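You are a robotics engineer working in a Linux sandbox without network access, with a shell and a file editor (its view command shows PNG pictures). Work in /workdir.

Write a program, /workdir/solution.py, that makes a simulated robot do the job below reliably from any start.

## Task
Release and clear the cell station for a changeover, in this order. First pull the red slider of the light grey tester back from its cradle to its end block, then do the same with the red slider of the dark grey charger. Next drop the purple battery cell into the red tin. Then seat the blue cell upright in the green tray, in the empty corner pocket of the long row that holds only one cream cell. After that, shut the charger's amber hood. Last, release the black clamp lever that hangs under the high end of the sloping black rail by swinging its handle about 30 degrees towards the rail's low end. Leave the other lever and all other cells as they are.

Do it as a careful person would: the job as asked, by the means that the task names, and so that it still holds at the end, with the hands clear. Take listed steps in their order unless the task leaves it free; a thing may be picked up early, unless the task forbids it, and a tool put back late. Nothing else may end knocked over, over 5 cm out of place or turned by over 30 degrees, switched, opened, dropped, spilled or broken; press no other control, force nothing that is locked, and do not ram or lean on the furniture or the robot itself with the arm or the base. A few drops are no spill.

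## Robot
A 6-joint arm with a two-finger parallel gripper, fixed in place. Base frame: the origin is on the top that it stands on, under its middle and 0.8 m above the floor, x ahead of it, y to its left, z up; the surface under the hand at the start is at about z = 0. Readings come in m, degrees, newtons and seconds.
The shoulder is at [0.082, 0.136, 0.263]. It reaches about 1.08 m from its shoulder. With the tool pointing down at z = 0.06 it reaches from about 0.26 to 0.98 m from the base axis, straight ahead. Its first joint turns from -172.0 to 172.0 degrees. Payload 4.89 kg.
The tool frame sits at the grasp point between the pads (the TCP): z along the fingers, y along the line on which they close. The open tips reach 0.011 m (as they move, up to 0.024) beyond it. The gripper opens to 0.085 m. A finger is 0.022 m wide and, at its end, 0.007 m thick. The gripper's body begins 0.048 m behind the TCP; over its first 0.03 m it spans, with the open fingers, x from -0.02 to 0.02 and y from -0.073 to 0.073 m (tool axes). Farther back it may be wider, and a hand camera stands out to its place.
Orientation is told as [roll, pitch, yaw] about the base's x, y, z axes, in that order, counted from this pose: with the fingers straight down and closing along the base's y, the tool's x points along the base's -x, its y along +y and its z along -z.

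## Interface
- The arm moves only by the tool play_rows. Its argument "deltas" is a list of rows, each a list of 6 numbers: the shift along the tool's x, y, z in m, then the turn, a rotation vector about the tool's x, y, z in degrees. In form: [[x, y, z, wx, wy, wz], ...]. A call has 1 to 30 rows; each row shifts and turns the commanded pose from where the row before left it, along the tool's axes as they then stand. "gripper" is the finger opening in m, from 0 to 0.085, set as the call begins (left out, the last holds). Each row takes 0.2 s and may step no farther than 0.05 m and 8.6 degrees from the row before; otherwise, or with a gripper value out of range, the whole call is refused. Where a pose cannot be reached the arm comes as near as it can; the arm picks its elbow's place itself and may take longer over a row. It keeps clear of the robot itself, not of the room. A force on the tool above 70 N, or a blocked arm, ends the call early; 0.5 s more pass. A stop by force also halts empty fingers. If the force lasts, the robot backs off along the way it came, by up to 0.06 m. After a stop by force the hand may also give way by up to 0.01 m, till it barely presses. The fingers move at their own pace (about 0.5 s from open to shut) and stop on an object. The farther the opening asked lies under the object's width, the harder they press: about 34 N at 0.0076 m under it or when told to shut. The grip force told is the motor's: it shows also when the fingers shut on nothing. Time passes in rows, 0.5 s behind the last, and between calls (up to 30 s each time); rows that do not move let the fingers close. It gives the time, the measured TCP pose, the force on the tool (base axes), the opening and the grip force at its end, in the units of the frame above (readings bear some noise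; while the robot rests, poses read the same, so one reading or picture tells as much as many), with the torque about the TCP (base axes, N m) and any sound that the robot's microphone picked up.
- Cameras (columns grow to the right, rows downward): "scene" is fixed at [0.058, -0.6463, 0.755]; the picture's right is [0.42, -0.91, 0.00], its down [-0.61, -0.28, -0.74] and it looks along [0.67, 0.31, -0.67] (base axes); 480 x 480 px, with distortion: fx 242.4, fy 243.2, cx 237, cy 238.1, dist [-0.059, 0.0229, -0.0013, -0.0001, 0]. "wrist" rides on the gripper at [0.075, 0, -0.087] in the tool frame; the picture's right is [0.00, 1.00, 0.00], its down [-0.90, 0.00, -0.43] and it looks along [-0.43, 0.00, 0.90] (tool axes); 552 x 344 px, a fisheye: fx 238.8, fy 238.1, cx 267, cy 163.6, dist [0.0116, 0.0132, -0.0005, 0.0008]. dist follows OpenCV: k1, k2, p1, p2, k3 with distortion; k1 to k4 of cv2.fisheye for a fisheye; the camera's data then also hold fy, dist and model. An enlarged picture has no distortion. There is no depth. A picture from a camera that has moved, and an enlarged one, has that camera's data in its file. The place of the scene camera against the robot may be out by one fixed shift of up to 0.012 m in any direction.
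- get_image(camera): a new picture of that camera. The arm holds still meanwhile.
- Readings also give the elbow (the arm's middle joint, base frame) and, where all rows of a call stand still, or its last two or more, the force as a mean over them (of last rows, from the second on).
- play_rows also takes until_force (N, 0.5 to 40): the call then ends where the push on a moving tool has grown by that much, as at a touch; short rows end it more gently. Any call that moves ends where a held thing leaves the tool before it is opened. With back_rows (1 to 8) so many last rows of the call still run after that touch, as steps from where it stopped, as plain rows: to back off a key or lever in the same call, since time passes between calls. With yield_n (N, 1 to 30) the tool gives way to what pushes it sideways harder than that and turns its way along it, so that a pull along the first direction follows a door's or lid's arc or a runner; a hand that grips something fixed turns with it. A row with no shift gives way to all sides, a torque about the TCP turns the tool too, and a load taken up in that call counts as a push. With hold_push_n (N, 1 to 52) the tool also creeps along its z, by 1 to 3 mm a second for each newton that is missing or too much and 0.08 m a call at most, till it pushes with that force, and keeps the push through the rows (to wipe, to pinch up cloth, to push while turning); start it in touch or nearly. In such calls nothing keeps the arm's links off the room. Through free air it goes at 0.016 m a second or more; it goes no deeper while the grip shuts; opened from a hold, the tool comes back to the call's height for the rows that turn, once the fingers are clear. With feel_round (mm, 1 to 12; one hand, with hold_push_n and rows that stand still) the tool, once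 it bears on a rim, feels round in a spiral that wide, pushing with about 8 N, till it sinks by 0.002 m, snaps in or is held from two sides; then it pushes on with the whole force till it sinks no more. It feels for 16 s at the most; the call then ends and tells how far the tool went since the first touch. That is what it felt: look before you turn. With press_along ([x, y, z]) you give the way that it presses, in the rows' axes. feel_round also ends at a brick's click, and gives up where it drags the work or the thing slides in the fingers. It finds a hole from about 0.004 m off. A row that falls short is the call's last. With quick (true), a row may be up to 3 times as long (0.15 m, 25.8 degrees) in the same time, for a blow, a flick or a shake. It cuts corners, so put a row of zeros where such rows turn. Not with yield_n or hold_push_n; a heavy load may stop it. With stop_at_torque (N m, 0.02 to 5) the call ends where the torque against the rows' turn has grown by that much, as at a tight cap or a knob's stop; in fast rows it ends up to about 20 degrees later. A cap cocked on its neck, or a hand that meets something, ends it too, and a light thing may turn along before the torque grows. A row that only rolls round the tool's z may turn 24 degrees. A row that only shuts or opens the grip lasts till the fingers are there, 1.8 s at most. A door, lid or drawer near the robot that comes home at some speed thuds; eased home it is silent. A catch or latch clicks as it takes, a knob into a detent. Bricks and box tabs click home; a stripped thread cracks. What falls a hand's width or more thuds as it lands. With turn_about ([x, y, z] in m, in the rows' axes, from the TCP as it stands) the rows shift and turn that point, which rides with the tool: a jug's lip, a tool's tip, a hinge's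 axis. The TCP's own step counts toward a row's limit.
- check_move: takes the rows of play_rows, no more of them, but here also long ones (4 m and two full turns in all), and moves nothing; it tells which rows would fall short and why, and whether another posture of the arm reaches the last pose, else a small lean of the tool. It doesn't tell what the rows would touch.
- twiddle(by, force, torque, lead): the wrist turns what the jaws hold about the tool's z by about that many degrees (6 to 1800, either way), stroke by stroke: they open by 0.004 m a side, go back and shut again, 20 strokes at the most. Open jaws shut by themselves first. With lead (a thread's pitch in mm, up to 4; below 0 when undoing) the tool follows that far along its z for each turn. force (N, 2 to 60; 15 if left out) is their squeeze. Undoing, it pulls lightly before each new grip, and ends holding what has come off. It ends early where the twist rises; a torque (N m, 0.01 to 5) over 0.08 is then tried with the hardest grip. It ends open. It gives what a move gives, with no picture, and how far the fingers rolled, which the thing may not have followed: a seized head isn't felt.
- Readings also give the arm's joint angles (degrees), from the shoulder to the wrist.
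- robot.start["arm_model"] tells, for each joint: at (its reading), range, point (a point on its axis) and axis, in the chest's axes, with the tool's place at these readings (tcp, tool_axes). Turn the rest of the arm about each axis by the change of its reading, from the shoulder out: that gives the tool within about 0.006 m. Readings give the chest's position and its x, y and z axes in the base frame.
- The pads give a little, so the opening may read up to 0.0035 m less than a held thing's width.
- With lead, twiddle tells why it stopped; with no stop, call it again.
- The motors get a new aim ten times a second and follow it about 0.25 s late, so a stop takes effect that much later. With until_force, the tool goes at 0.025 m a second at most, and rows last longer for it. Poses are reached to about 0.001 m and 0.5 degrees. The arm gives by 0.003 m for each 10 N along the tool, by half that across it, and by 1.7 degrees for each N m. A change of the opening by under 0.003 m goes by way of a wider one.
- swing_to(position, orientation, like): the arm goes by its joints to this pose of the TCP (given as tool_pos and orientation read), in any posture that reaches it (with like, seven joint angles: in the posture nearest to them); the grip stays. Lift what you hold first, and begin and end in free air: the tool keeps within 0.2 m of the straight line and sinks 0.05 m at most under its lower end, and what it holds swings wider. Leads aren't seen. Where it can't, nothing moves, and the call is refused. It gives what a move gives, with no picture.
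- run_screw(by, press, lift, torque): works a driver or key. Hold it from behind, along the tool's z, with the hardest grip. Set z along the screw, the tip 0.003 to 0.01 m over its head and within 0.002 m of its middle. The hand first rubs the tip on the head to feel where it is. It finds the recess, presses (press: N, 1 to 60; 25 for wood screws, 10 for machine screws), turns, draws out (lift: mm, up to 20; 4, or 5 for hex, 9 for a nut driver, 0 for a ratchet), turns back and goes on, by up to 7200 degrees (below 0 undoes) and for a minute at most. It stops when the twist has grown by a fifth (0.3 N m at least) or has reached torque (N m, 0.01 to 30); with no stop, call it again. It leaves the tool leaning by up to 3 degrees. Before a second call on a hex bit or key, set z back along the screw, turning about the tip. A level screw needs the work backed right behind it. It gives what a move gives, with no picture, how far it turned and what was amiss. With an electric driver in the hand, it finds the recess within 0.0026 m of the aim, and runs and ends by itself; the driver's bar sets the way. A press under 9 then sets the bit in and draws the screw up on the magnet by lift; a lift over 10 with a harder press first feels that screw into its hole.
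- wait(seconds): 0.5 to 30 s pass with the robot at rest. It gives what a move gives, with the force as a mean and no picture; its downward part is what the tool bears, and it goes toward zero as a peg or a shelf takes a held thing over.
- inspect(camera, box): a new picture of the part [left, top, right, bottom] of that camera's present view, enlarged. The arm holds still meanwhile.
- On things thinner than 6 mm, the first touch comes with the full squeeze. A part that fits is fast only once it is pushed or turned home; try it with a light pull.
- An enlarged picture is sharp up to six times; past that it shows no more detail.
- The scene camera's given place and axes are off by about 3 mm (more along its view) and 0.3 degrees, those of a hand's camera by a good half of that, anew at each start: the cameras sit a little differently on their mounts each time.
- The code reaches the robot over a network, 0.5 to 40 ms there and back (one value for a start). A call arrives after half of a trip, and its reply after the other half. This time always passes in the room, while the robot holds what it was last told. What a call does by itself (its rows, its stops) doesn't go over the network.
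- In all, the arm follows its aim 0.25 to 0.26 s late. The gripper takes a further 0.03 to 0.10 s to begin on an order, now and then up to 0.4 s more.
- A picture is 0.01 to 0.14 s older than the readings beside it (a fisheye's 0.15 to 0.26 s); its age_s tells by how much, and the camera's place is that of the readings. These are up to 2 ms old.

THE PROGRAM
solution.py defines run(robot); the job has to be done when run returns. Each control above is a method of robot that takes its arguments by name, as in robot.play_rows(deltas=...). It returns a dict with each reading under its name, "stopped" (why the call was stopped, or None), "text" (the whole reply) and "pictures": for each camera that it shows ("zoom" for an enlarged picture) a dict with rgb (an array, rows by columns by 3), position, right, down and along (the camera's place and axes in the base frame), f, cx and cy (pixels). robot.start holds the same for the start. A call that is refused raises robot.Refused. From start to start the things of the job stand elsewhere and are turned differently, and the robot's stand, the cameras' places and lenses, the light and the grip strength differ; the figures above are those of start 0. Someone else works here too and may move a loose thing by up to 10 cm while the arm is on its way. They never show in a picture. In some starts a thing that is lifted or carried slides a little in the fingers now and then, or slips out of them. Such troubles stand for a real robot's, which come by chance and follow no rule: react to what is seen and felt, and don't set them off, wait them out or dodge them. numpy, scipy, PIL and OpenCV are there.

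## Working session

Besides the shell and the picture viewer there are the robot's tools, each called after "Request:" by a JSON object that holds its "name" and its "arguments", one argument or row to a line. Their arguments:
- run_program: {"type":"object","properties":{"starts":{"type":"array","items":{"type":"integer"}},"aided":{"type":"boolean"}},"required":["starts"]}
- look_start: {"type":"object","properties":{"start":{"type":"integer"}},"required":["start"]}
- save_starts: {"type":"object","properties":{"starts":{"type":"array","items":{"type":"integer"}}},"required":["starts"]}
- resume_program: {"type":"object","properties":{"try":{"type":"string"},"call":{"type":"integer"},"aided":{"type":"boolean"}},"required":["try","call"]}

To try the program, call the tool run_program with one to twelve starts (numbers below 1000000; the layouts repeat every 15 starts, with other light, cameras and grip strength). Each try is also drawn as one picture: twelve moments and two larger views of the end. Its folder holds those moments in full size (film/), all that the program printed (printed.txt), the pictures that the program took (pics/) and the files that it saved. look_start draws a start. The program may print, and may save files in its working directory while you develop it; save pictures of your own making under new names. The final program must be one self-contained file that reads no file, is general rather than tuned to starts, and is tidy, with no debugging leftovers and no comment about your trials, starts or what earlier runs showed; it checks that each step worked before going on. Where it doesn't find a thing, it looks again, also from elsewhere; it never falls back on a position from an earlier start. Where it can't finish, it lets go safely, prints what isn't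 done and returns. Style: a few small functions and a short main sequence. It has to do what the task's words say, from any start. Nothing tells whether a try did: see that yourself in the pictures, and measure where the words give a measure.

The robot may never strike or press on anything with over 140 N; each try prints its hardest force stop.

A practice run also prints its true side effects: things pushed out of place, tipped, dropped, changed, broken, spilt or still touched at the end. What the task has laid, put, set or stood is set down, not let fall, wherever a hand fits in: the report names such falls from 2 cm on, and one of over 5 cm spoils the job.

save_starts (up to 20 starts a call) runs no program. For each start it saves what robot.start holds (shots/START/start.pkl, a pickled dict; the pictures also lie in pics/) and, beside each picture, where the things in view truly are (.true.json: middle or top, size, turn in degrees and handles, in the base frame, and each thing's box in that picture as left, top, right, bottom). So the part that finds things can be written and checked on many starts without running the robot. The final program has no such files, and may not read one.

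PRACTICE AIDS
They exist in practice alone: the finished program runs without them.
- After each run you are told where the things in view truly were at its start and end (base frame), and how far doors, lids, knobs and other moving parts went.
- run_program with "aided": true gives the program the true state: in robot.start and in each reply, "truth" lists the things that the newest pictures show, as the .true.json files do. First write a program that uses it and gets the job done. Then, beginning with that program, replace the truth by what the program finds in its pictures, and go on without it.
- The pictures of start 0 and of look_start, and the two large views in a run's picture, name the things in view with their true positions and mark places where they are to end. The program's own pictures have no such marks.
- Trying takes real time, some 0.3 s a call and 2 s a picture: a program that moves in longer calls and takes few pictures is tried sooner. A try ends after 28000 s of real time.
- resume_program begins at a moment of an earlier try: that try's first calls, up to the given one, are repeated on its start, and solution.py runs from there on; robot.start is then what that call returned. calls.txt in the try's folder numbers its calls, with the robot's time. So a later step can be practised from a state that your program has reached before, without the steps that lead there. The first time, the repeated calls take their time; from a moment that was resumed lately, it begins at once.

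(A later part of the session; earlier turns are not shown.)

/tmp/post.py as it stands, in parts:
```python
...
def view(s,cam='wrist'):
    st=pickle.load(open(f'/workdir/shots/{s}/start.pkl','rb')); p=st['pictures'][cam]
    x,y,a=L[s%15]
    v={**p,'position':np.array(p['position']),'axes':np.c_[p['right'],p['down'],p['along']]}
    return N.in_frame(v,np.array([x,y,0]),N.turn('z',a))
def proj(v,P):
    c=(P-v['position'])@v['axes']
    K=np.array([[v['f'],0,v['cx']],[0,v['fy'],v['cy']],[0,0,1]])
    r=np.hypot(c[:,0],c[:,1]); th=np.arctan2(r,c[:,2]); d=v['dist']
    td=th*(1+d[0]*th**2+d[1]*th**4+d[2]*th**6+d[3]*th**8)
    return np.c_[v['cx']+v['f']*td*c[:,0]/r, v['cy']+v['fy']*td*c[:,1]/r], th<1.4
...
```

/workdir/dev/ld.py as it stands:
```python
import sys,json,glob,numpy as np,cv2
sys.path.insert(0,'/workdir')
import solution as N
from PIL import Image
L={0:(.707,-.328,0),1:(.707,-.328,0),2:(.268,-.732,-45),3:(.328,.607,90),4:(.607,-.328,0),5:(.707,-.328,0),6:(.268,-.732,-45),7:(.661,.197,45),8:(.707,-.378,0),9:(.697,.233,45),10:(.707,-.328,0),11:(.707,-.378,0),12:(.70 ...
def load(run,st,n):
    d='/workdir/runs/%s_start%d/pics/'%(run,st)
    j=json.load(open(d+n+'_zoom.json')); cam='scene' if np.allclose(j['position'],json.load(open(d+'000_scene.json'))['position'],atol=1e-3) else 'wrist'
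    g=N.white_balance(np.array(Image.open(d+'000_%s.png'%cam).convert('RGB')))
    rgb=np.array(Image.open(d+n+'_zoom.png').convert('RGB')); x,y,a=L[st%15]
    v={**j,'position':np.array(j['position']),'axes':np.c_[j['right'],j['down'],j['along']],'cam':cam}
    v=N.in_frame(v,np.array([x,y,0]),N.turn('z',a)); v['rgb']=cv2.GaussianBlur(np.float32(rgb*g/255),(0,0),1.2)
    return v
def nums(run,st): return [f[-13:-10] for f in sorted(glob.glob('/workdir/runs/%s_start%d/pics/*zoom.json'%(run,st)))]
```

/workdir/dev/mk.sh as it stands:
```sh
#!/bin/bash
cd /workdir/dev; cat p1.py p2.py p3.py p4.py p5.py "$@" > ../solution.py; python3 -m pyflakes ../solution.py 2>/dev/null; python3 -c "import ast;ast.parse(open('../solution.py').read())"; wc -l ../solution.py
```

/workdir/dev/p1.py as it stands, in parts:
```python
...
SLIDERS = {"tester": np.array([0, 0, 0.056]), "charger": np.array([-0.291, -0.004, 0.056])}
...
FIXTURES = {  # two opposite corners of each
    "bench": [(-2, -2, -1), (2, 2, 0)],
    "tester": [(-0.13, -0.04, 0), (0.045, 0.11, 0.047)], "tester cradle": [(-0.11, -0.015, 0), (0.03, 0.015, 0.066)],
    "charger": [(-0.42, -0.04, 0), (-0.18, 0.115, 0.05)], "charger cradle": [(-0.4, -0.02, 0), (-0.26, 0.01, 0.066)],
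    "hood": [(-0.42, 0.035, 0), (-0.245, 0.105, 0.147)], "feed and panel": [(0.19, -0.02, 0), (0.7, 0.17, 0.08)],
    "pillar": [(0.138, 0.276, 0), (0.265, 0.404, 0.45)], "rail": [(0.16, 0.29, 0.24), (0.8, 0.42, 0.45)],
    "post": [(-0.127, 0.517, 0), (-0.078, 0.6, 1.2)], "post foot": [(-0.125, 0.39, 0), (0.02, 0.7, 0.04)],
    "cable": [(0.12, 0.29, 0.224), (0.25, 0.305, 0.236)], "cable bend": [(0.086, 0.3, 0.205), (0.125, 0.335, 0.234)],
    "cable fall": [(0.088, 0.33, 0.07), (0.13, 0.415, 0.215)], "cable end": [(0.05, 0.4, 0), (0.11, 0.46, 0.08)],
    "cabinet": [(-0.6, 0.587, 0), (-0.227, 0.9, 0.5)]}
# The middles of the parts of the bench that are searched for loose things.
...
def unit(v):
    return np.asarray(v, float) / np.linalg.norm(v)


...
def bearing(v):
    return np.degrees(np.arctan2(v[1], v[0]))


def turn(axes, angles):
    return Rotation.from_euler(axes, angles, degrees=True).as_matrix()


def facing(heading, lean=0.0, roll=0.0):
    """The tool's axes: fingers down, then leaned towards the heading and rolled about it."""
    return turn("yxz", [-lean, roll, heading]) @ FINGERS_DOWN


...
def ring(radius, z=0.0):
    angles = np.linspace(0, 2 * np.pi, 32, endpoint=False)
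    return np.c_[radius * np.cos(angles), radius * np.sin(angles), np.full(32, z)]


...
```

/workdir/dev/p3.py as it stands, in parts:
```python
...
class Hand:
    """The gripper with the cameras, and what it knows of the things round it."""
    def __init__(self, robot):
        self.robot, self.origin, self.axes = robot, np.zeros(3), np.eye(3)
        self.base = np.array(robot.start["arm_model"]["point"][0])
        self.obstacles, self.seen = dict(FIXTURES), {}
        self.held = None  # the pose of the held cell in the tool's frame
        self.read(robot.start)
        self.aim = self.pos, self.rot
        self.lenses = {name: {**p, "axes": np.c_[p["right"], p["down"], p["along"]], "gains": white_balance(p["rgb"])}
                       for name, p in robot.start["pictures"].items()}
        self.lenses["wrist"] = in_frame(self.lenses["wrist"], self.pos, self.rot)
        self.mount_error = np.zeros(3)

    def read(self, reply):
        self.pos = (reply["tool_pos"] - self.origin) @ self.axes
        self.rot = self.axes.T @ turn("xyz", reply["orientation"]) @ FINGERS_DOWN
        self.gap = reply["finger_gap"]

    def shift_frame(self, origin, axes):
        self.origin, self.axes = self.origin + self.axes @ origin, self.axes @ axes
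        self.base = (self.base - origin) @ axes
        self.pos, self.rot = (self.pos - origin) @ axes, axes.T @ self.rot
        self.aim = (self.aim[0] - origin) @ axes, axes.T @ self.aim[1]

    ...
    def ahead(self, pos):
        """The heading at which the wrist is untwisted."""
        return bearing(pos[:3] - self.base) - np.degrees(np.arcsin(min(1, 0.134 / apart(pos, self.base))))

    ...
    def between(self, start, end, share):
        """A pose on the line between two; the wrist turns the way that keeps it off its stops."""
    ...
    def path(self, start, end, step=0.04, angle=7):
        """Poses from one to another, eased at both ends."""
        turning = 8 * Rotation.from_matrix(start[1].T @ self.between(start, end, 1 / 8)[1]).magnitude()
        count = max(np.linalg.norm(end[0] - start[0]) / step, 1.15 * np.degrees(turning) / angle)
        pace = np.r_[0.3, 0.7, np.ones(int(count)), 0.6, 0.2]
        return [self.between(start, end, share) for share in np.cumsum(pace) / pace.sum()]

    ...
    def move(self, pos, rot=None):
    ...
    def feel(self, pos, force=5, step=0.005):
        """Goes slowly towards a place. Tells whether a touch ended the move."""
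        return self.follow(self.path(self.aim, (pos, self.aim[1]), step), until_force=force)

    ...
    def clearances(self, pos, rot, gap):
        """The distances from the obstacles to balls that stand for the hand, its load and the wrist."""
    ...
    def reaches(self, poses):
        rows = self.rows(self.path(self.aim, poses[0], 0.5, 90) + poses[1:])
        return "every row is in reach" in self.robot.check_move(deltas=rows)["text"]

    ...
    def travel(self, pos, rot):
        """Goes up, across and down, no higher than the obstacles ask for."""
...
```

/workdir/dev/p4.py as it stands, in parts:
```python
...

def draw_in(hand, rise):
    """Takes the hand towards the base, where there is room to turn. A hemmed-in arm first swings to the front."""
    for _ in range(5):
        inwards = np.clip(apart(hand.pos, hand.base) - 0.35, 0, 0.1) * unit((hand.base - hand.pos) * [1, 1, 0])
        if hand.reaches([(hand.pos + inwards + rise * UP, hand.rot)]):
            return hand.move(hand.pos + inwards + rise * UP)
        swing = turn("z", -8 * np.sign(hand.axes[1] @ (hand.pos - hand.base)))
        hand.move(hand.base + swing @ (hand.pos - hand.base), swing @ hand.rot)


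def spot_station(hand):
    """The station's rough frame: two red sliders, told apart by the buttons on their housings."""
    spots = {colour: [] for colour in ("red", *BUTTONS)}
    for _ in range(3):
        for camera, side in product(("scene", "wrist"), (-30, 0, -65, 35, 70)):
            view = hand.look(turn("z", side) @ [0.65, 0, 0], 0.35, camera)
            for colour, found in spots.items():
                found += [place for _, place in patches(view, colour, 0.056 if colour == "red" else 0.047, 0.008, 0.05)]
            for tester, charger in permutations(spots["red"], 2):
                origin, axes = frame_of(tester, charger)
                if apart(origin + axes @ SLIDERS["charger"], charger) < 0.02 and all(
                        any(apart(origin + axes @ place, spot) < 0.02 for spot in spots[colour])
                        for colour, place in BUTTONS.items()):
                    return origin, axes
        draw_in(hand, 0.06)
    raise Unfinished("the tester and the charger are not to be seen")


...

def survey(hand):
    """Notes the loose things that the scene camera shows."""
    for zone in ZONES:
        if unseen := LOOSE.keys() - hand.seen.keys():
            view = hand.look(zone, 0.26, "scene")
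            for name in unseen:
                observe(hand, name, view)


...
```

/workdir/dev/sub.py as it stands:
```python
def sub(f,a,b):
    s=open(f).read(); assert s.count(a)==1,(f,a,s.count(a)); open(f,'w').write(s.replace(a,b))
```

View /tmp/a.png

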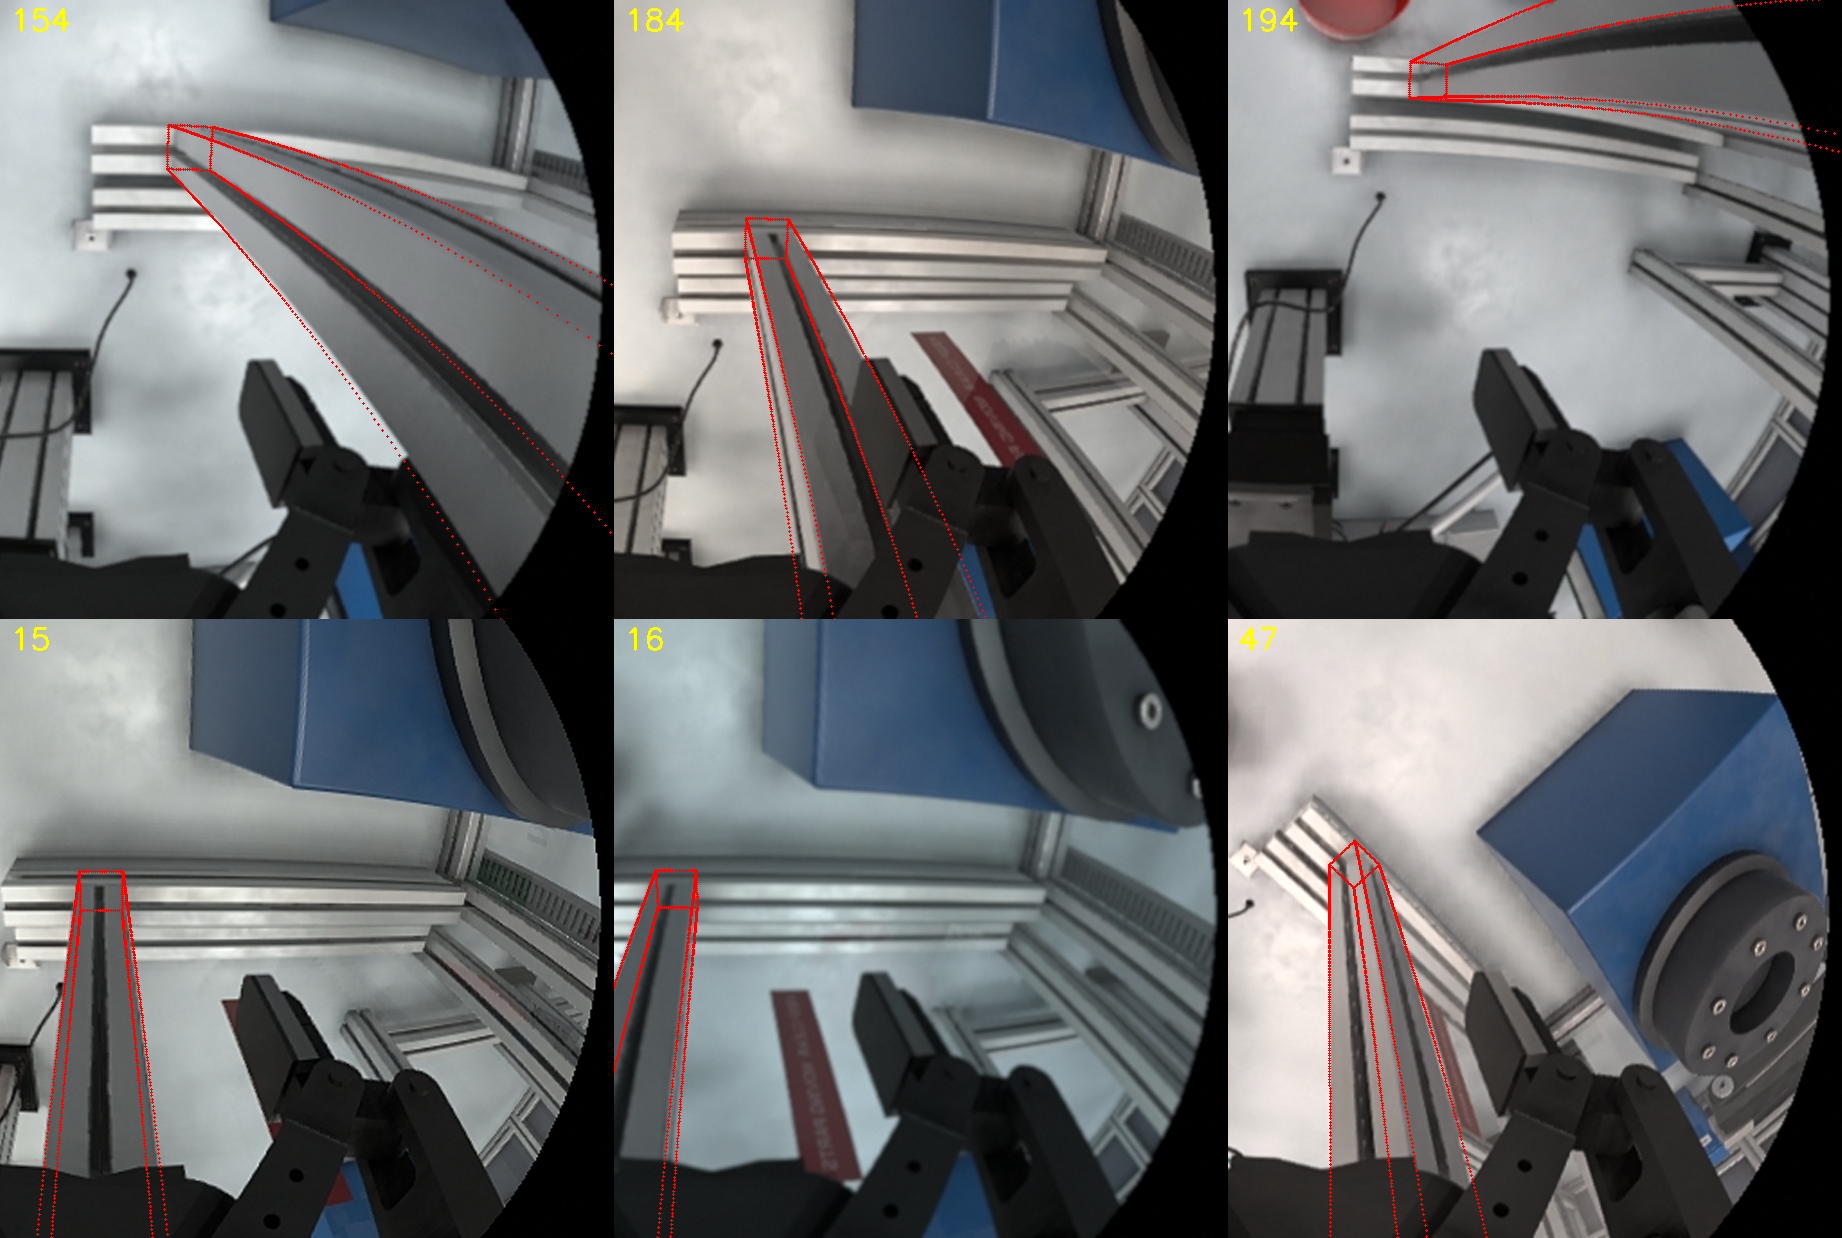

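```bash
cd /workdir/dev; cat > /tmp/post3.py <<'E'
import sys; sys.path.insert(0,'/tmp')
from post import *
F=dict(N.FIXTURES); F.pop('bench'); F['post']=[(-0.112,0.472,0),(-0.072,0.9,1.2)]
F.update(eval(sys.argv[2]) if len(sys.argv)>2 else {})
ims=[]
for s in eval(sys.argv[1]):
    v=view(s); k=1.8; im=cv2.resize(np.ascontiguousarray(v['rgb']),None,fx=k,fy=k,interpolation=cv2.INTER_CUBIC)
    for n,box in F.items():
      a,b=np.array(box,float)
      for i in range(3):
        for u in (0,1):
            for w in (0,1):
                p=a.copy(); j,l=[t for t in range(3) if t!=i]
                p[j]=(a,b)[u][j]; p[l]=(a,b)[w][l]; q=p.copy(); q[i]=b[i]
                px,ok=proj(v,np.linspace(p,q,int(3+np.linalg.norm(p-q)/0.004)))
                for t in px[ok]: cv2.circle(im,tuple(int(x) for x in (t+.5)*k),1,(255,255,0) if n=='cabinet' else (255,0,0),-1)
    cv2.putText(im,str(s),(10,30),0,1,(255,255,0),2); ims.append(im)
Image.fromarray(np.vstack([np.hstack(ims[i:i+2]) for i in range(0,len(ims),2)])).save('/tmp/a.png')
E
python3 /tmp/post3.py "(11,47,49,33)" "{'cabinet':[(-0.6, 0.587, 0), (-0.227, 0.9, 0.2)]}"; cd ../runs; for d in 0[23]*; do awk -v d=$d '/inspect/{n++} /play_rows/{if(n>7)print d, n; exit}' $d/calls.txt; done
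```

```text
024_start33 9
025_start3 9
027_start9 10
029_start108 9
030_start123 9
036_start153 9
```

View /tmp/a.png

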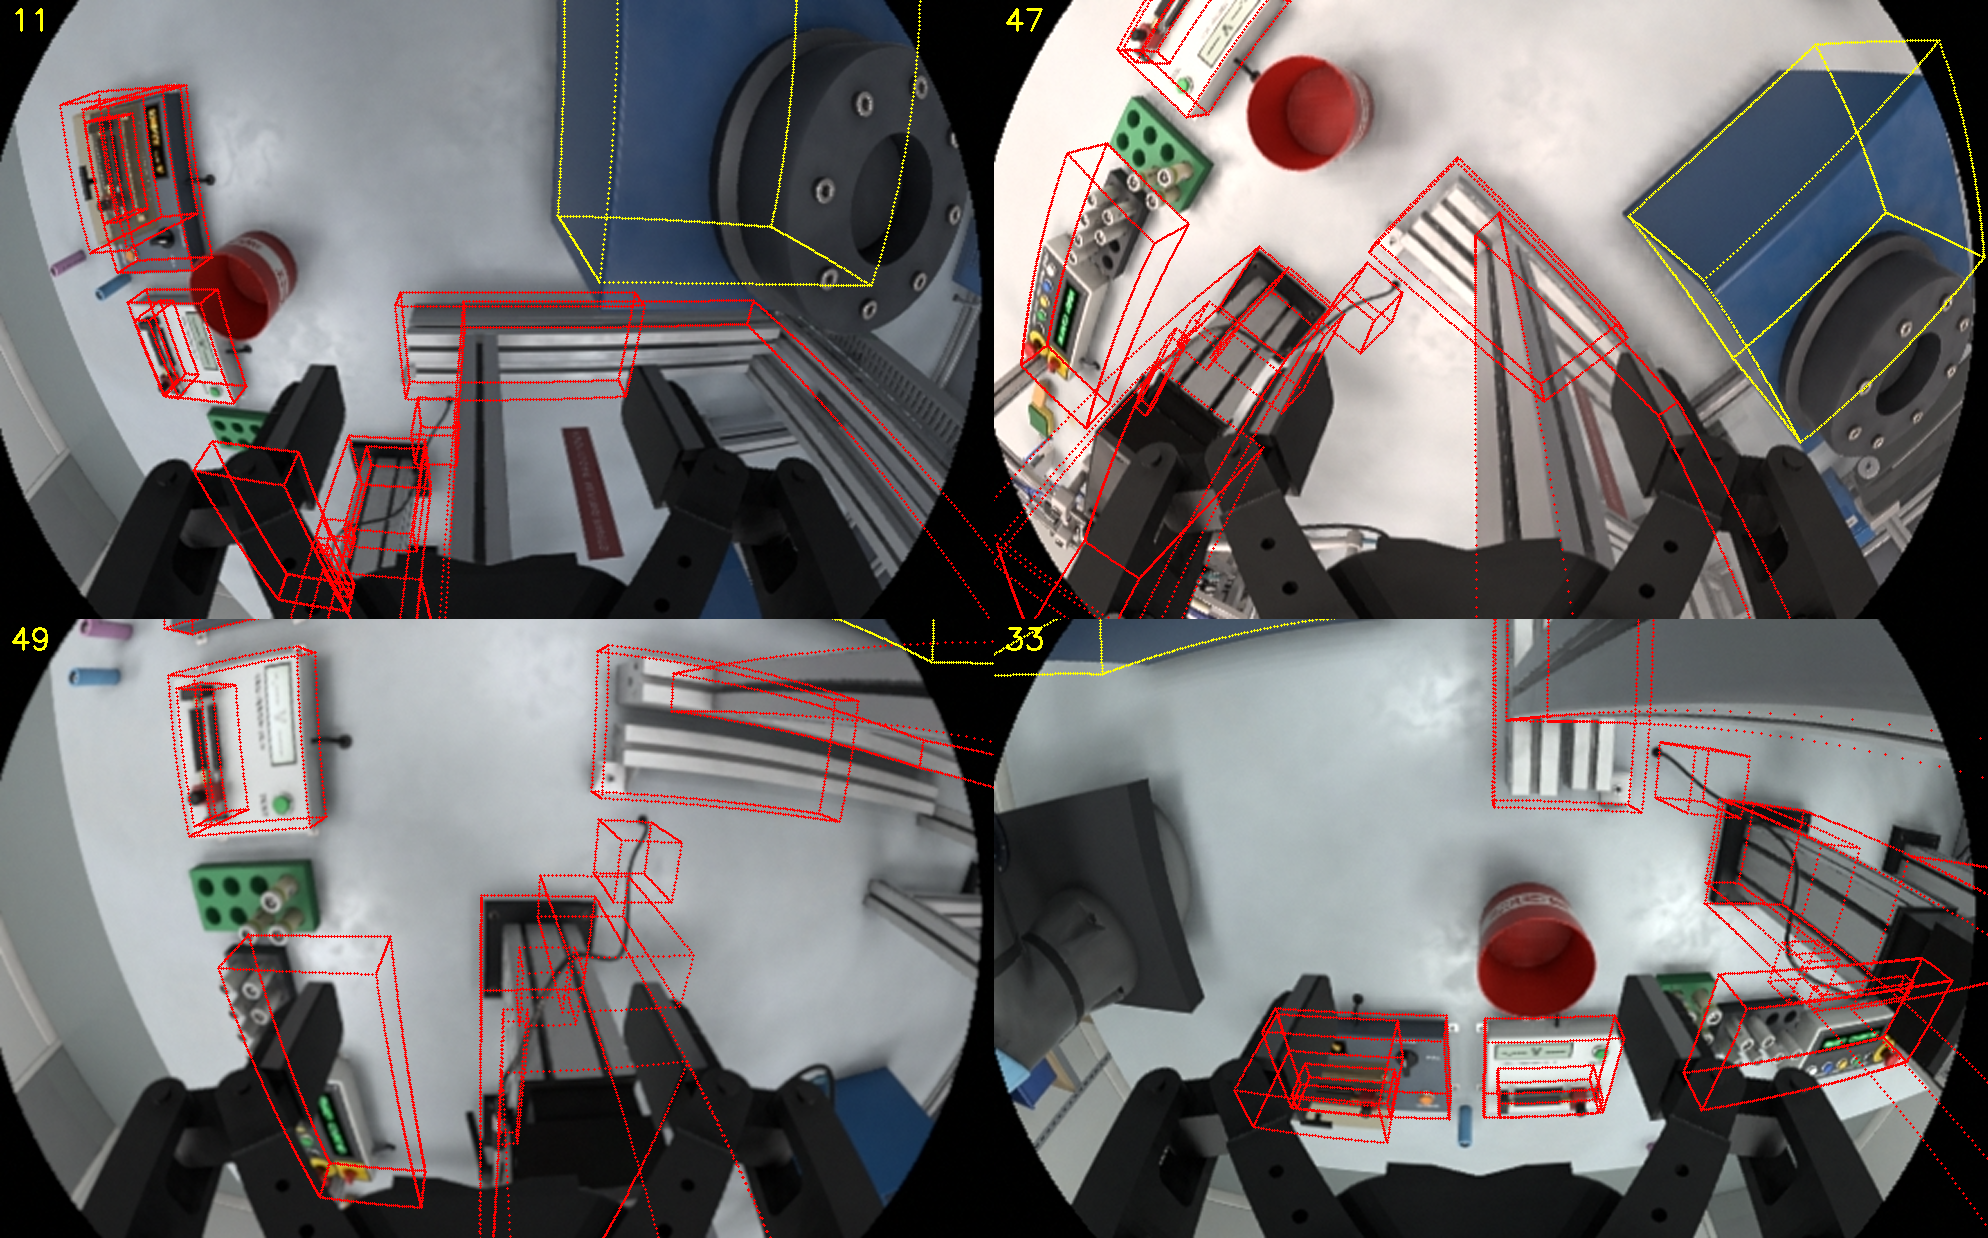

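```bash
cd /workdir/dev; cp p4.py bak/p4_036.py; cp p1.py bak/p1_036.py; cp p3.py bak/p3_036.py; python3 - <<'E'
from sub import sub
sub('p1.py','''    "post": [(-0.127, 0.517, 0), (-0.078, 0.6, 1.2)], "post foot": [(-0.125, 0.39, 0), (0.02, 0.7, 0.04)],''',
'''    "post and pane": [(-0.112, 0.472, 0), (-0.072, 0.9, 1.2)], "post foot": [(-0.125, 0.39, 0), (0.02, 0.9, 0.04)],''')
sub('p1.py','''(-0.227, 0.9, 0.5)]}''','''(-0.227, 0.9, 0.28)]}''')
sub('p3.py','''        self.obstacles, self.seen = dict(FIXTURES), {}
''','''        self.obstacles, self.seen = {"bench": FIXTURES["bench"]}, {}
''')
old=open('p4.py').read()
a=old.index('def draw_in'); b=old.index('def spot_station')
sub('p4.py',old[a:b],'''def make_room(hand, rise=0.0):
    """Feels the hand a step towards the frame's origin, or aside if that way is tight, barred or out of reach."""
    def cost(goal):
        room = [hand.clearances(p, hand.rot, hand.gap).min() for p in np.linspace(start, goal, 10)]
        return np.hypot(*goal[:2]) - 8 * np.minimum(room, 0.06).mean()

    start = hand.pos
    for goal in sorted(start + ring(0.1, rise), key=cost):
        if hand.reaches([(goal, hand.rot)]):
            if not hand.feel(goal):
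                return
            hand.move(start)


''')
sub('p4.py','        draw_in(hand, 0.06)\n','        make_room(hand, 0.06)\n')
sub('p4.py','''    survey(hand)
    draw_in(hand, 0)
''','''    hand.obstacles.update(FIXTURES)
    survey(hand)
    make_room(hand)
''')
E
./mk.sh; cat > /tmp/sim.py <<'E'
import sys,pickle,numpy as np
sys.path.insert(0,'/workdir/dev');sys.path.insert(0,'/workdir')
from ld import L,N
import kin
from multiprocessing import Pool
np.set_printoptions(suppress=True,precision=3,linewidth=200)
ST=pickle.load(open('/workdir/shots/0/start.pkl','rb'))
BOX=np.array([[(-0.112,0.472,0),(-0.072,0.9,1.2)],[(0.138,0.276,0),(0.265,0.404,0.33)],[(0.14,0.28,0.24),(0.8,0.41,0.36)],[(-0.6,0.587,0),(-0.227,0.9,0.225)]])
def true_clear(p,R,x,y,a):
    """p,R in base frame: box model of the open gripper, cylinders for the wrist"""
    loc=[(sx*0.02,sy*0.073,z,0) for sx in(-1,0,1) for sy in np.linspace(-1,1,9) for z in(-0.05,-0.075)]+[(sx*0.011,sy*0.052,0.011,0) for sx in(-1,1) for sy in(-1,1)]
    loc+=[(0,0,z,0.04) for z in(-0.1,-0.15,-0.2,-0.25)]+[(0.083,0,-0.1,0.026),(-0.04,0,-0.11,0.02)]
    loc=np.array(loc); P=p+loc[:,:3]@R.T; r=loc[:,3]
    w=p-0.242*R[:,2]; d=w[:2]-[0.06,0]; az=np.arctan2(d[1],d[0])-np.arcsin(min(1,0.134/np.linalg.norm(d)))
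    acr=np.array([-np.sin(az),np.cos(az),0]); j=N.unit(np.cross(acr,R[:,2]))
    j=j if j@[np.cos(az),np.sin(az),0]<0 else -j
    P=np.vstack([P,[w+j*t for t in(0.03,0.06,0.1,0.12)],w+0.1*j-0.127*acr]); r=np.r_[r,[0.04]*4,0.05]
    P=(P-[x,y,0])@N.turn('z',a)
    return (np.linalg.norm(P[:,None]-np.clip(P[:,None],BOX[:,0],BOX[:,1]),axis=-1)-r[:,None]).min()
def one(seed):
    rng=np.random.default_rng(seed)
    lay=[0,2,3,4,7,8,9][seed%7]; x,y,a=L[lay]
    while True:
        ps=np.r_[rng.uniform(-0.3,0.1),rng.uniform(0.2,0.6),rng.uniform(0.32,0.43)]
        p=N.turn('z',a)@ps+[x,y,0]
        c0=true_clear(p,N.FINGERS_DOWN,x,y,a)
        if 0.43<np.hypot(*p[:2])<0.7 and 0.002<c0<(0.02 if seed%2 else 0.1) and (ps[0]<-0.1 or ps[1]<0.44): break
    class Rb: start={**ST,'tool_pos':p,'orientation':[0,0,0]}
    h=N.Hand(Rb)
    h.shift_frame(np.array([x,y,0])+np.r_[rng.normal(0,0.006,2),0],N.turn('z',a+rng.normal(0,0.7)))
    h.obstacles.update(N.FIXTURES)
    log=[]
    def follow(poses,**k):
        prev=h.aim
        for q in poses:
            for s in (0.33,0.66,1):
                pp,RR=h.between(prev,q,s); log.append(true_clear(h.origin+h.axes@pp,h.axes@RR,x,y,a))
            prev=q
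        h.aim=poses[-1]; h.pos,h.rot=h.aim; return False
    h.follow=follow; h.reaches=lambda poses:True
    s0=h.pos; N.make_room(h); n=len(log); d=h.pos-s0
    home=N.SLIDERS['tester']; rot=N.facing(h.ahead(home)+80,-20)
    h.travel(home-0.12*rot[:,2],rot)
    return seed,lay,ps,c0,min(log[:n]),log[n-1],min(log[n:]),N.bearing(d)
if __name__=='__main__':
    with Pool(4) as P: R=P.map(one,range(700))
    for key in (lambda r:r[4]-r[3],lambda r:r[4],lambda r:r[6]):
        print()
        for r in sorted(R,key=key)[:6]: print(*[np.round(v,4) for v in r])
E
OMP_NUM_THREADS=1 python3 /tmp/sim.py
```

```text
907 ../solution.py

526 2 [-0.275  0.491  0.395] 0.0989 0.0682 0.0682 0.0659 -56.25
484 2 [-0.278  0.566  0.416] 0.0997 0.07 0.0706 0.0437 -67.5
364 0 [-0.275  0.542  0.329] 0.0928 0.0667 0.0667 0.0593 -67.5
588 0 [-0.264  0.599  0.353] 0.0918 0.071 0.071 0.0368 -78.75
96 8 [-0.263  0.585  0.42 ] 0.0909 0.0706 0.0706 0.045 -78.75
446 8 [-0.266  0.596  0.4  ] 0.0941 0.0739 0.0739 0.0432 -78.75

249 7 [0.015 0.422 0.369] 0.0022 0.0022 0.07 0.067 -90.0
134 2 [-0.162  0.441  0.359] 0.0022 0.0023 0.0889 0.0904 -101.25
143 4 [-0.174  0.498  0.401] 0.0021 0.0024 0.0831 0.0778 -135.0
533 2 [-0.18   0.564  0.37 ] 0.0021 0.0025 0.0753 0.0402 -135.0
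53 7 [-0.18   0.561  0.355] 0.0021 0.0025 0.0847 0.0369 -146.25
607 8 [-0.174  0.493  0.342] 0.0022 0.0025 0.0849 0.0805 -135.0

671 9 [-0.183  0.583  0.327] 0.0055 0.0058 0.0621 0.0228 -123.75
283 4 [-0.188  0.58   0.326] 0.0164 0.0165 0.0372 0.0232 -101.25
375 7 [-0.187  0.587  0.325] 0.0096 0.0099 0.0647 0.0234 -123.75
585 7 [-0.187  0.594  0.375] 0.0091 0.0094 0.0805 0.0248 -135.0
599 7 [-0.183  0.598  0.368] 0.0051 0.0054 0.0875 0.0251 -146.25
643 9 [-0.182  0.587  0.352] 0.0038 0.0041 0.0755 0.0266 -135.0
```

Request:
{"name": "run_program", "arguments": {
  "starts": [154,169,179,194,16,21]
}}

```text
start 154: the program ran to its end; ended at 207 s after 150 calls; force stops 0; side effects: none; picture: runs/039_start154/film.png
truly, at the start (base frame, m): red tester probe middle [0.607, -0.328, 0.056], slid to 0.013 (shut 0.0, open 0.013); red charger probe middle [0.316, -0.332, 0.056], slid to 0.013 (shut 0.0, open 0.013); purple returned cell middle [0.399, -0.47, 0.035], turned -152.0 degrees; red reject tin middle [0.361, -0.111, 0.048], turned 161.0 degrees; blue returned cell middle [0.45, -0.495, 0.035], turned 0.0 degrees; green finished tray pocket one top [0.721, -0.377, 0.003], turned 0.0 degrees; amber charger hood middle [0.277, -0.268, 0.093], turned to 80.0 degrees (shut 0.0, open 80.0); left black clamp lever middle [0.914, -0.05, 0.209], turned to -0.0 degrees (shut 0.0, open 32.0)
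truly, at the end (base frame, m): red tester probe middle [0.62, -0.328, 0.056], slid to 0.0 (shut 0.0, open 0.013); red charger probe middle [0.329, -0.332, 0.056], slid to 0.0002 (shut 0.0, open 0.013); purple returned cell middle [0.364, -0.124, 0.039], turned -175.0 degrees; red reject tin middle [0.361, -0.111, 0.048], turned 161.0 degrees; blue returned cell middle [0.721, -0.377, 0.038], turned 23.0 degrees; green finished tray pocket one top [0.721, -0.377, 0.003], turned 0.0 degrees; amber charger hood middle [0.277, -0.332, 0.073], turned to -0.0 degrees (shut 0.0, open 80.0); left black clamp lever middle [0.925, -0.05, 0.213], turned to 32.0 degrees (shut 0.0, open 32.0); labelled cell middle [0.759, -0.263, 0.038], turned -46.0 degrees; new cell middle [0.833, -0.318, 0.038], turned -141.0 degrees; new cell middle [0.871, -0.318, 0.038], turned 136.0 degrees; labelled cell middle [0.759, -0.301, 0.038], turned -71.0 degrees; labelled cell middle [0.721, -0.263, 0.038], turned 63.0 degrees; new cell middle [0.833, -0.356, 0.038], turned -20.0 degrees; new cell middle [0.909, -0.356, 0.038], turned -9.0 degrees; black infeed tray middle [0.89, -0.337, 0.013], turned 0.0 degrees
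truly, parts that move: red tester probe slides from 0 (shut) to 13 (open) mm: 13 at the start, 0 to 13 on the way, 0 at the end; red charger probe slides from 0 (shut) to 13 (open) mm: 13 at the start, 0.2 to 13 on the way, 0.2 at the end; amber charger hood turns from 0 (shut) to 80 (open) degrees: 80 at the start, -0 to 80 on the way, -0 at the end; left black clamp lever turns from 0 (shut) to 32 (open) degrees: -0 at the start, -0 to 32 on the way, 32 at the end; green test button slides from 0 (shut) to 3 (open) mm: -0 at the start, -0 to -0 on the way, -0 at the end; black charge dial turns from 0 (shut) to 90 (open) degrees: 0 at the start, 0 to 0 on the way, 0 at the end; orange charge button slides from 0 (shut) to 3 (open) mm: -0 at the start, -0 to -0 on the way, -0 at the end; charger contact pin slides from 0 (shut) to 4 (open) mm: -0 at the start, -0 to -0 on the way, -0 at the end
All steps are done.

start 169: the program ran to its end; ended at 211 s after 151 calls; force stops 0; side effects: none; picture: runs/039_start169/film.png
truly, at the start (base frame, m): red tester probe middle [0.607, -0.328, 0.056], slid to 0.013 (shut 0.0, open 0.013); red charger probe middle [0.316, -0.332, 0.056], slid to 0.013 (shut 0.0, open 0.013); purple returned cell middle [0.399, -0.47, 0.035], turned -152.0 degrees; red reject tin middle [0.361, -0.111, 0.048], turned 161.0 degrees; blue returned cell middle [0.45, -0.495, 0.035], turned 0.0 degrees; green finished tray pocket one top [0.721, -0.377, 0.003], turned 0.0 degrees; amber charger hood middle [0.277, -0.268, 0.093], turned to 80.0 degrees (shut 0.0, open 80.0); left black clamp lever middle [0.914, -0.05, 0.209], turned to -0.0 degrees (shut 0.0, open 32.0)
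truly, at the end (base frame, m): red tester probe middle [0.62, -0.328, 0.056], slid to 0.0002 (shut 0.0, open 0.013); red charger probe middle [0.329, -0.332, 0.056], slid to 0.0001 (shut 0.0, open 0.013); purple returned cell middle [0.364, -0.124, 0.039], turned -175.0 degrees; red reject tin middle [0.361, -0.111, 0.048], turned 161.0 degrees; blue returned cell middle [0.721, -0.377, 0.038], turned 24.0 degrees; green finished tray pocket one top [0.721, -0.377, 0.003], turned 0.0 degrees; amber charger hood middle [0.277, -0.332, 0.073], turned to -0.0 degrees (shut 0.0, open 80.0); left black clamp lever middle [0.925, -0.05, 0.213], turned to 32.0 degrees (shut 0.0, open 32.0); labelled cell middle [0.759, -0.263, 0.038], turned -46.0 degrees; new cell middle [0.833, -0.318, 0.038], turned -141.0 degrees; new cell middle [0.871, -0.318, 0.038], turned 136.0 degrees; labelled cell middle [0.759, -0.301, 0.038], turned -71.0 degrees; labelled cell middle [0.721, -0.263, 0.038], turned 63.0 degrees; new cell middle [0.833, -0.356, 0.038], turned -20.0 degrees; new cell middle [0.871, -0.356, 0.038], turned -176.0 degrees; new cell middle [0.909, -0.356, 0.038], turned -9.0 degrees
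truly, parts that move: red tester probe slides from 0 (shut) to 13 (open) mm: 13 at the start, 0.2 to 13 on the way, 0.2 at the end; red charger probe slides from 0 (shut) to 13 (open) mm: 13 at the start, 0.1 to 13 on the way, 0.1 at the end; amber charger hood turns from 0 (shut) to 80 (open) degrees: 80 at the start, -0 to 80 on the way, -0 at the end; left black clamp lever turns from 0 (shut) to 32 (open) degrees: -0 at the start, -0 to 32 on the way, 32 at the end; green test button slides from 0 (shut) to 3 (open) mm: -0 at the start, -0 to -0 on the way, -0 at the end; orange charge button slides from 0 (shut) to 3 (open) mm: -0 at the start, -0 to -0 on the way, -0 at the end; black charge dial turns from 0 (shut) to 90 (open) degrees: 0 at the start, 0 to 0 on the way, 0 at the end; charger contact pin slides from 0 (shut) to 4 (open) mm: -0 at the start, -0 to -0 on the way, -0 at the end
All steps are done.

start 179: the program ran to its end; ended at 206 s after 144 calls; force stops 0; side effects: none; picture: runs/039_start179/film.png
truly, at the start (base frame, m): red tester probe middle [0.607, -0.328, 0.056], slid to 0.013 (shut 0.0, open 0.013); red charger probe middle [0.316, -0.332, 0.056], slid to 0.013 (shut 0.0, open 0.013); purple returned cell middle [0.559, -0.397, 0.035], turned 117.0 degrees; red reject tin middle [0.416, 0.08, 0.048], turned -68.0 degrees; blue returned cell middle [0.45, -0.384, 0.035], turned 0.0 degrees; green finished tray pocket one top [0.721, -0.266, 0.003], turned 0.0 degrees; amber charger hood middle [0.277, -0.268, 0.093], turned to 80.0 degrees (shut 0.0, open 80.0); left black clamp lever middle [0.914, -0.05, 0.209], turned to -0.0 degrees (shut 0.0, open 32.0)
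truly, at the end (base frame, m): red tester probe middle [0.62, -0.328, 0.056], slid to 0.0003 (shut 0.0, open 0.013); red charger probe middle [0.329, -0.332, 0.056], slid to -0.0 (shut 0.0, open 0.013); purple returned cell middle [0.432, 0.078, 0.039], turned -156.0 degrees; red reject tin middle [0.416, 0.08, 0.048], turned -68.0 degrees; blue returned cell middle [0.72, -0.265, 0.038], turned 11.0 degrees; green finished tray pocket one top [0.721, -0.266, 0.003], turned 0.0 degrees; amber charger hood middle [0.277, -0.332, 0.073], turned to -0.0 degrees (shut 0.0, open 80.0); left black clamp lever middle [0.925, -0.05, 0.213], turned to 32.0 degrees (shut 0.0, open 32.0); new cell middle [0.833, -0.207, 0.038], turned -141.0 degrees; new cell middle [0.871, -0.207, 0.038], turned 136.0 degrees; new cell middle [0.833, -0.245, 0.038], turned -20.0 degrees; new cell middle [0.871, -0.245, 0.038], turned -176.0 degrees; new cell middle [0.909, -0.245, 0.038], turned -9.0 degrees; labelled cell middle [0.759, -0.19, 0.038], turned -71.0 degrees; new cell middle [0.947, -0.245, 0.038], turned 29.0 degrees; labelled cell middle [0.759, -0.152, 0.038], turned -46.0 degrees
truly, parts that move: red tester probe slides from 0 (shut) to 13 (open) mm: 13 at the start, 0.3 to 13 on the way, 0.3 at the end; red charger probe slides from 0 (shut) to 13 (open) mm: 13 at the start, -0 to 13 on the way, -0 at the end; amber charger hood turns from 0 (shut) to 80 (open) degrees: 80 at the start, -0 to 80 on the way, -0 at the end; left black clamp lever turns from 0 (shut) to 32 (open) degrees: -0 at the start, -0 to 32 on the way, 32 at the end; black charge dial turns from 0 (shut) to 90 (open) degrees: 0 at the start, 0 to 0 on the way, 0 at the end; green test button slides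 from 0 (shut) to 3 (open) mm: -0 at the start, -0 to -0 on the way, -0 at the end; orange charge button slides from 0 (shut) to 3 (open) mm: -0 at the start, -0 to -0 on the way, -0 at the end; charger contact pin slides from 0 (shut) to 4 (open) mm: -0 at the start, -0 to -0 on the way, -0 at the end
All steps are done.

start 194: the program ran to its end; ended at 203 s after 143 calls; force stops 0; side effects: none; picture: runs/039_start194/film.png
truly, at the start (base frame, m): red tester probe middle [0.607, -0.328, 0.056], slid to 0.013 (shut 0.0, open 0.013); red charger probe middle [0.316, -0.332, 0.056], slid to 0.013 (shut 0.0, open 0.013); purple returned cell middle [0.559, -0.397, 0.035], turned 117.0 degrees; red reject tin middle [0.416, 0.08, 0.048], turned -68.0 degrees; blue returned cell middle [0.45, -0.384, 0.035], turned 0.0 degrees; green finished tray pocket one top [0.721, -0.266, 0.003], turned 0.0 degrees; amber charger hood middle [0.277, -0.268, 0.093], turned to 80.0 degrees (shut 0.0, open 80.0); left black clamp lever middle [0.914, -0.05, 0.209], turned to -0.0 degrees (shut 0.0, open 32.0); battery cell middle [1.014, 0.009, 0.319], turned 180.0 degrees
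truly, at the end (base frame, m): red tester probe middle [0.62, -0.328, 0.056], slid to 0.0004 (shut 0.0, open 0.013); red charger probe middle [0.329, -0.332, 0.056], slid to 0.0 (shut 0.0, open 0.013); purple returned cell middle [0.432, 0.077, 0.039], turned -156.0 degrees; red reject tin middle [0.416, 0.08, 0.048], turned -68.0 degrees; blue returned cell middle [0.721, -0.267, 0.038], turned 11.0 degrees; green finished tray pocket one top [0.721, -0.266, 0.003], turned 0.0 degrees; amber charger hood middle [0.277, -0.332, 0.073], turned to -0.0 degrees (shut 0.0, open 80.0); left black clamp lever middle [0.925, -0.05, 0.213], turned to 32.0 degrees (shut 0.0, open 32.0); new cell middle [0.833, -0.207, 0.038], turned -141.0 degrees; new cell middle [0.871, -0.207, 0.038], turned 136.0 degrees; new cell middle [0.833, -0.245, 0.038], turned -20.0 degrees; new cell middle [0.871, -0.245, 0.038], turned -176.0 degrees; new cell middle [0.909, -0.245, 0.038], turned -9.0 degrees; labelled cell middle [0.759, -0.19, 0.038], turned -71.0 degrees; new cell middle [0.947, -0.245, 0.038], turned 29.0 degrees; black infeed tray middle [0.89, -0.226, 0.013], turned 0.0 degrees
truly, parts that move: red tester probe slides from 0 (shut) to 13 (open) mm: 13 at the start, 0.4 to 13 on the way, 0.4 at the end; red charger probe slides from 0 (shut) to 13 (open) mm: 13 at the start, 0 to 13 on the way, 0 at the end; amber charger hood turns from 0 (shut) to 80 (open) degrees: 80 at the start, -0 to 80 on the way, -0 at the end; left black clamp lever turns from 0 (shut) to 32 (open) degrees: -0 at the start, -0 to 32 on the way, 32 at the end; green test button slides from 0 (shut) to 3 (open) mm: -0 at the start, -0 to -0 on the way, -0 at the end; orange charge button slides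 from 0 (shut) to 3 (open) mm: -0 at the start, -0 to -0 on the way, -0 at the end; black charge dial turns from 0 (shut) to 90 (open) degrees: 0 at the start, 0 to 0 on the way, 0 at the end; charger contact pin slides from 0 (shut) to 4 (open) mm: -0 at the start, -0 to -0 on the way, -0 at the end
All steps are done.

start 16: the program ran to its end; ended at 212 s after 142 calls; force stops 0; side effects: none; picture: runs/039_start16/film.png
truly, at the start (base frame, m): red tester probe middle [0.707, -0.328, 0.056], slid to 0.013 (shut 0.0, open 0.013); red charger probe middle [0.416, -0.332, 0.056], slid to 0.013 (shut 0.0, open 0.013); purple returned cell middle [0.895, -0.39, 0.035], turned 0.0 degrees; red reject tin middle [0.534, 0.027, 0.048], turned -134.0 degrees; blue returned cell middle [0.55, -0.399, 0.035], turned 0.0 degrees; green finished tray pocket one top [0.821, -0.281, 0.003], turned 0.0 degrees; amber charger hood middle [0.377, -0.268, 0.093], turned to 80.0 degrees (shut 0.0, open 80.0); left black clamp lever middle [1.014, -0.05, 0.209], turned to -0.0 degrees (shut 0.0, open 32.0)
truly, at the end (base frame, m): red tester probe middle [0.72, -0.328, 0.056], slid to 0.0001 (shut 0.0, open 0.013); red charger probe middle [0.429, -0.332, 0.056], slid to 0.0 (shut 0.0, open 0.013); purple returned cell middle [0.549, 0.037, 0.015], turned -106.0 degrees; red reject tin middle [0.535, 0.027, 0.048], turned -134.0 degrees; blue returned cell middle [0.822, -0.282, 0.038], turned 52.0 degrees; green finished tray pocket one top [0.821, -0.281, 0.003], turned 0.0 degrees; amber charger hood middle [0.377, -0.332, 0.073], turned to -0.0 degrees (shut 0.0, open 80.0); left black clamp lever middle [1.025, -0.05, 0.213],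 turned to 32.0 degrees (shut 0.0, open 32.0); new cell middle [0.933, -0.222, 0.038], turned -141.0 degrees; new cell middle [0.971, -0.222, 0.038], turned 136.0 degrees; new cell middle [0.933, -0.26, 0.038], turned -20.0 degrees; new cell middle [0.971, -0.26, 0.038], turned -176.0 degrees; new cell middle [1.009, -0.26, 0.038], turned -9.0 degrees; labelled cell middle [0.859, -0.205, 0.038], turned -71.0 degrees; labelled cell middle [0.859, -0.167, 0.038], turned -46.0 degrees; new cell middle [1.047, -0.26, 0.038], turned 29.0 degrees
truly, parts that move: red tester probe slides from 0 (shut) to 13 (open) mm: 13 at the start, 0.1 to 13 on the way, 0.1 at the end; red charger probe slides from 0 (shut) to 13 (open) mm: 13 at the start, 0 to 13 on the way, 0 at the end; amber charger hood turns from 0 (shut) to 80 (open) degrees: 80 at the start, -0 to 80 on the way, -0 at the end; left black clamp lever turns from 0 (shut) to 32 (open) degrees: -0 at the start, -0 to 32 on the way, 32 at the end; green test button slides from 0 (shut) to 3 (open) mm: -0 at the start, -0 to -0 on the way, -0 at the end; orange charge button slides from 0 (shut) to 3 (open) mm: -0 at the start, -0 to -0 on the way, -0 at the end; black charge dial turns from 0 (shut) to 90 (open) degrees: 0 at the start, 0 to 0 on the way, 0 at the end; charger contact pin slides from 0 (shut) to 4 (open) mm: -0 at the start, -0 to -0 on the way, -0 at the end
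All steps are done.

start 21: the program ran to its end; ended at 211 s after 148 calls; force stops 0; side effects: none; picture: runs/039_start21/film.png
truly, at the start (base frame, m): red tester probe middle [0.268, -0.732, 0.056], slid to 0.013 (shut 0.0, open 0.013); red charger probe middle [0.06, -0.529, 0.056], slid to 0.013 (shut 0.0, open 0.013); purple returned cell middle [-0.026, -0.834, 0.035], turned -85.0 degrees; red reject tin middle [0.35, -0.405, 0.048], turned 125.0 degrees; blue returned cell middle [0.091, -0.687, 0.035], turned -45.0 degrees; green finished tray pocket one top [0.366, -0.795, 0.003], turned -45.0 degrees; amber charger hood middle [0.077, -0.456, 0.093], turned to 80.0 degrees (shut 0.0, open 80.0); left black clamp lever middle [0.682, -0.752, 0.209], turned to -0.0 degrees (shut 0.0, open 32.0)
truly, at the end (base frame, m): red tester probe middle [0.278, -0.741, 0.056], slid to 0.0002 (shut 0.0, open 0.013); red charger probe middle [0.069, -0.538, 0.056], slid to 0.0003 (shut 0.0, open 0.013); purple returned cell middle [0.344, -0.408, 0.015], turned 18.0 degrees; red reject tin middle [0.351, -0.406, 0.048], turned 125.0 degrees; blue returned cell middle [0.365, -0.795, 0.038], turned -56.0 degrees; green finished tray pocket one top [0.366, -0.795, 0.003], turned -45.0 degrees; amber charger hood middle [0.032, -0.502, 0.073], turned to -0.0 degrees (shut 0.0, open 80.0); left black clamp lever middle [0.69, -0.76, 0.213], turned to 32.0 degrees (shut 0.0, open 32.0); new cell middle [0.487, -0.833, 0.038], turned 174.0 degrees; new cell middle [0.514, -0.86, 0.038], turned 91.0 degrees; new cell middle [0.46, -0.86, 0.038], turned -65.0 degrees; new cell middle [0.487, -0.887, 0.038], turned 139.0 degrees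; labelled cell middle [0.446, -0.768, 0.038], turned -116.0 degrees; labelled cell middle [0.473, -0.742, 0.038], turned -91.0 degrees; new cell middle [0.514, -0.913, 0.038], turned -54.0 degrees; black infeed tray middle [0.514, -0.887, 0.013], turned -45.0 degrees
truly, parts that move: red tester probe slides from 0 (shut) to 13 (open) mm: 13 at the start, 0.2 to 13 on the way, 0.2 at the end; red charger probe slides from 0 (shut) to 13 (open) mm: 13 at the start, 0.3 to 13 on the way, 0.3 at the end; amber charger hood turns from 0 (shut) to 80 (open) degrees: 80 at the start, -0 to 80 on the way, -0 at the end; left black clamp lever turns from 0 (shut) to 32 (open) degrees: -0 at the start, -0 to 32 on the way, 32 at the end; green test button slides from 0 (shut) to 3 (open) mm: -0 at the start, -0 to -0 on the way, -0 at the end; black charge dial turns from 0 (shut) to 90 (open) degrees: 0 at the start, 0 to 0 on the way, 0 at the end; top left drawer slides from 0 (shut) to 380 (open) mm: 0 at the start, 0 to 0 on the way, 0 at the end; orange charge button slides from 0 (shut) to 3 (open) mm: -0 at the start, -0 to -0 on the way, -0 at the end
All steps are done.
```

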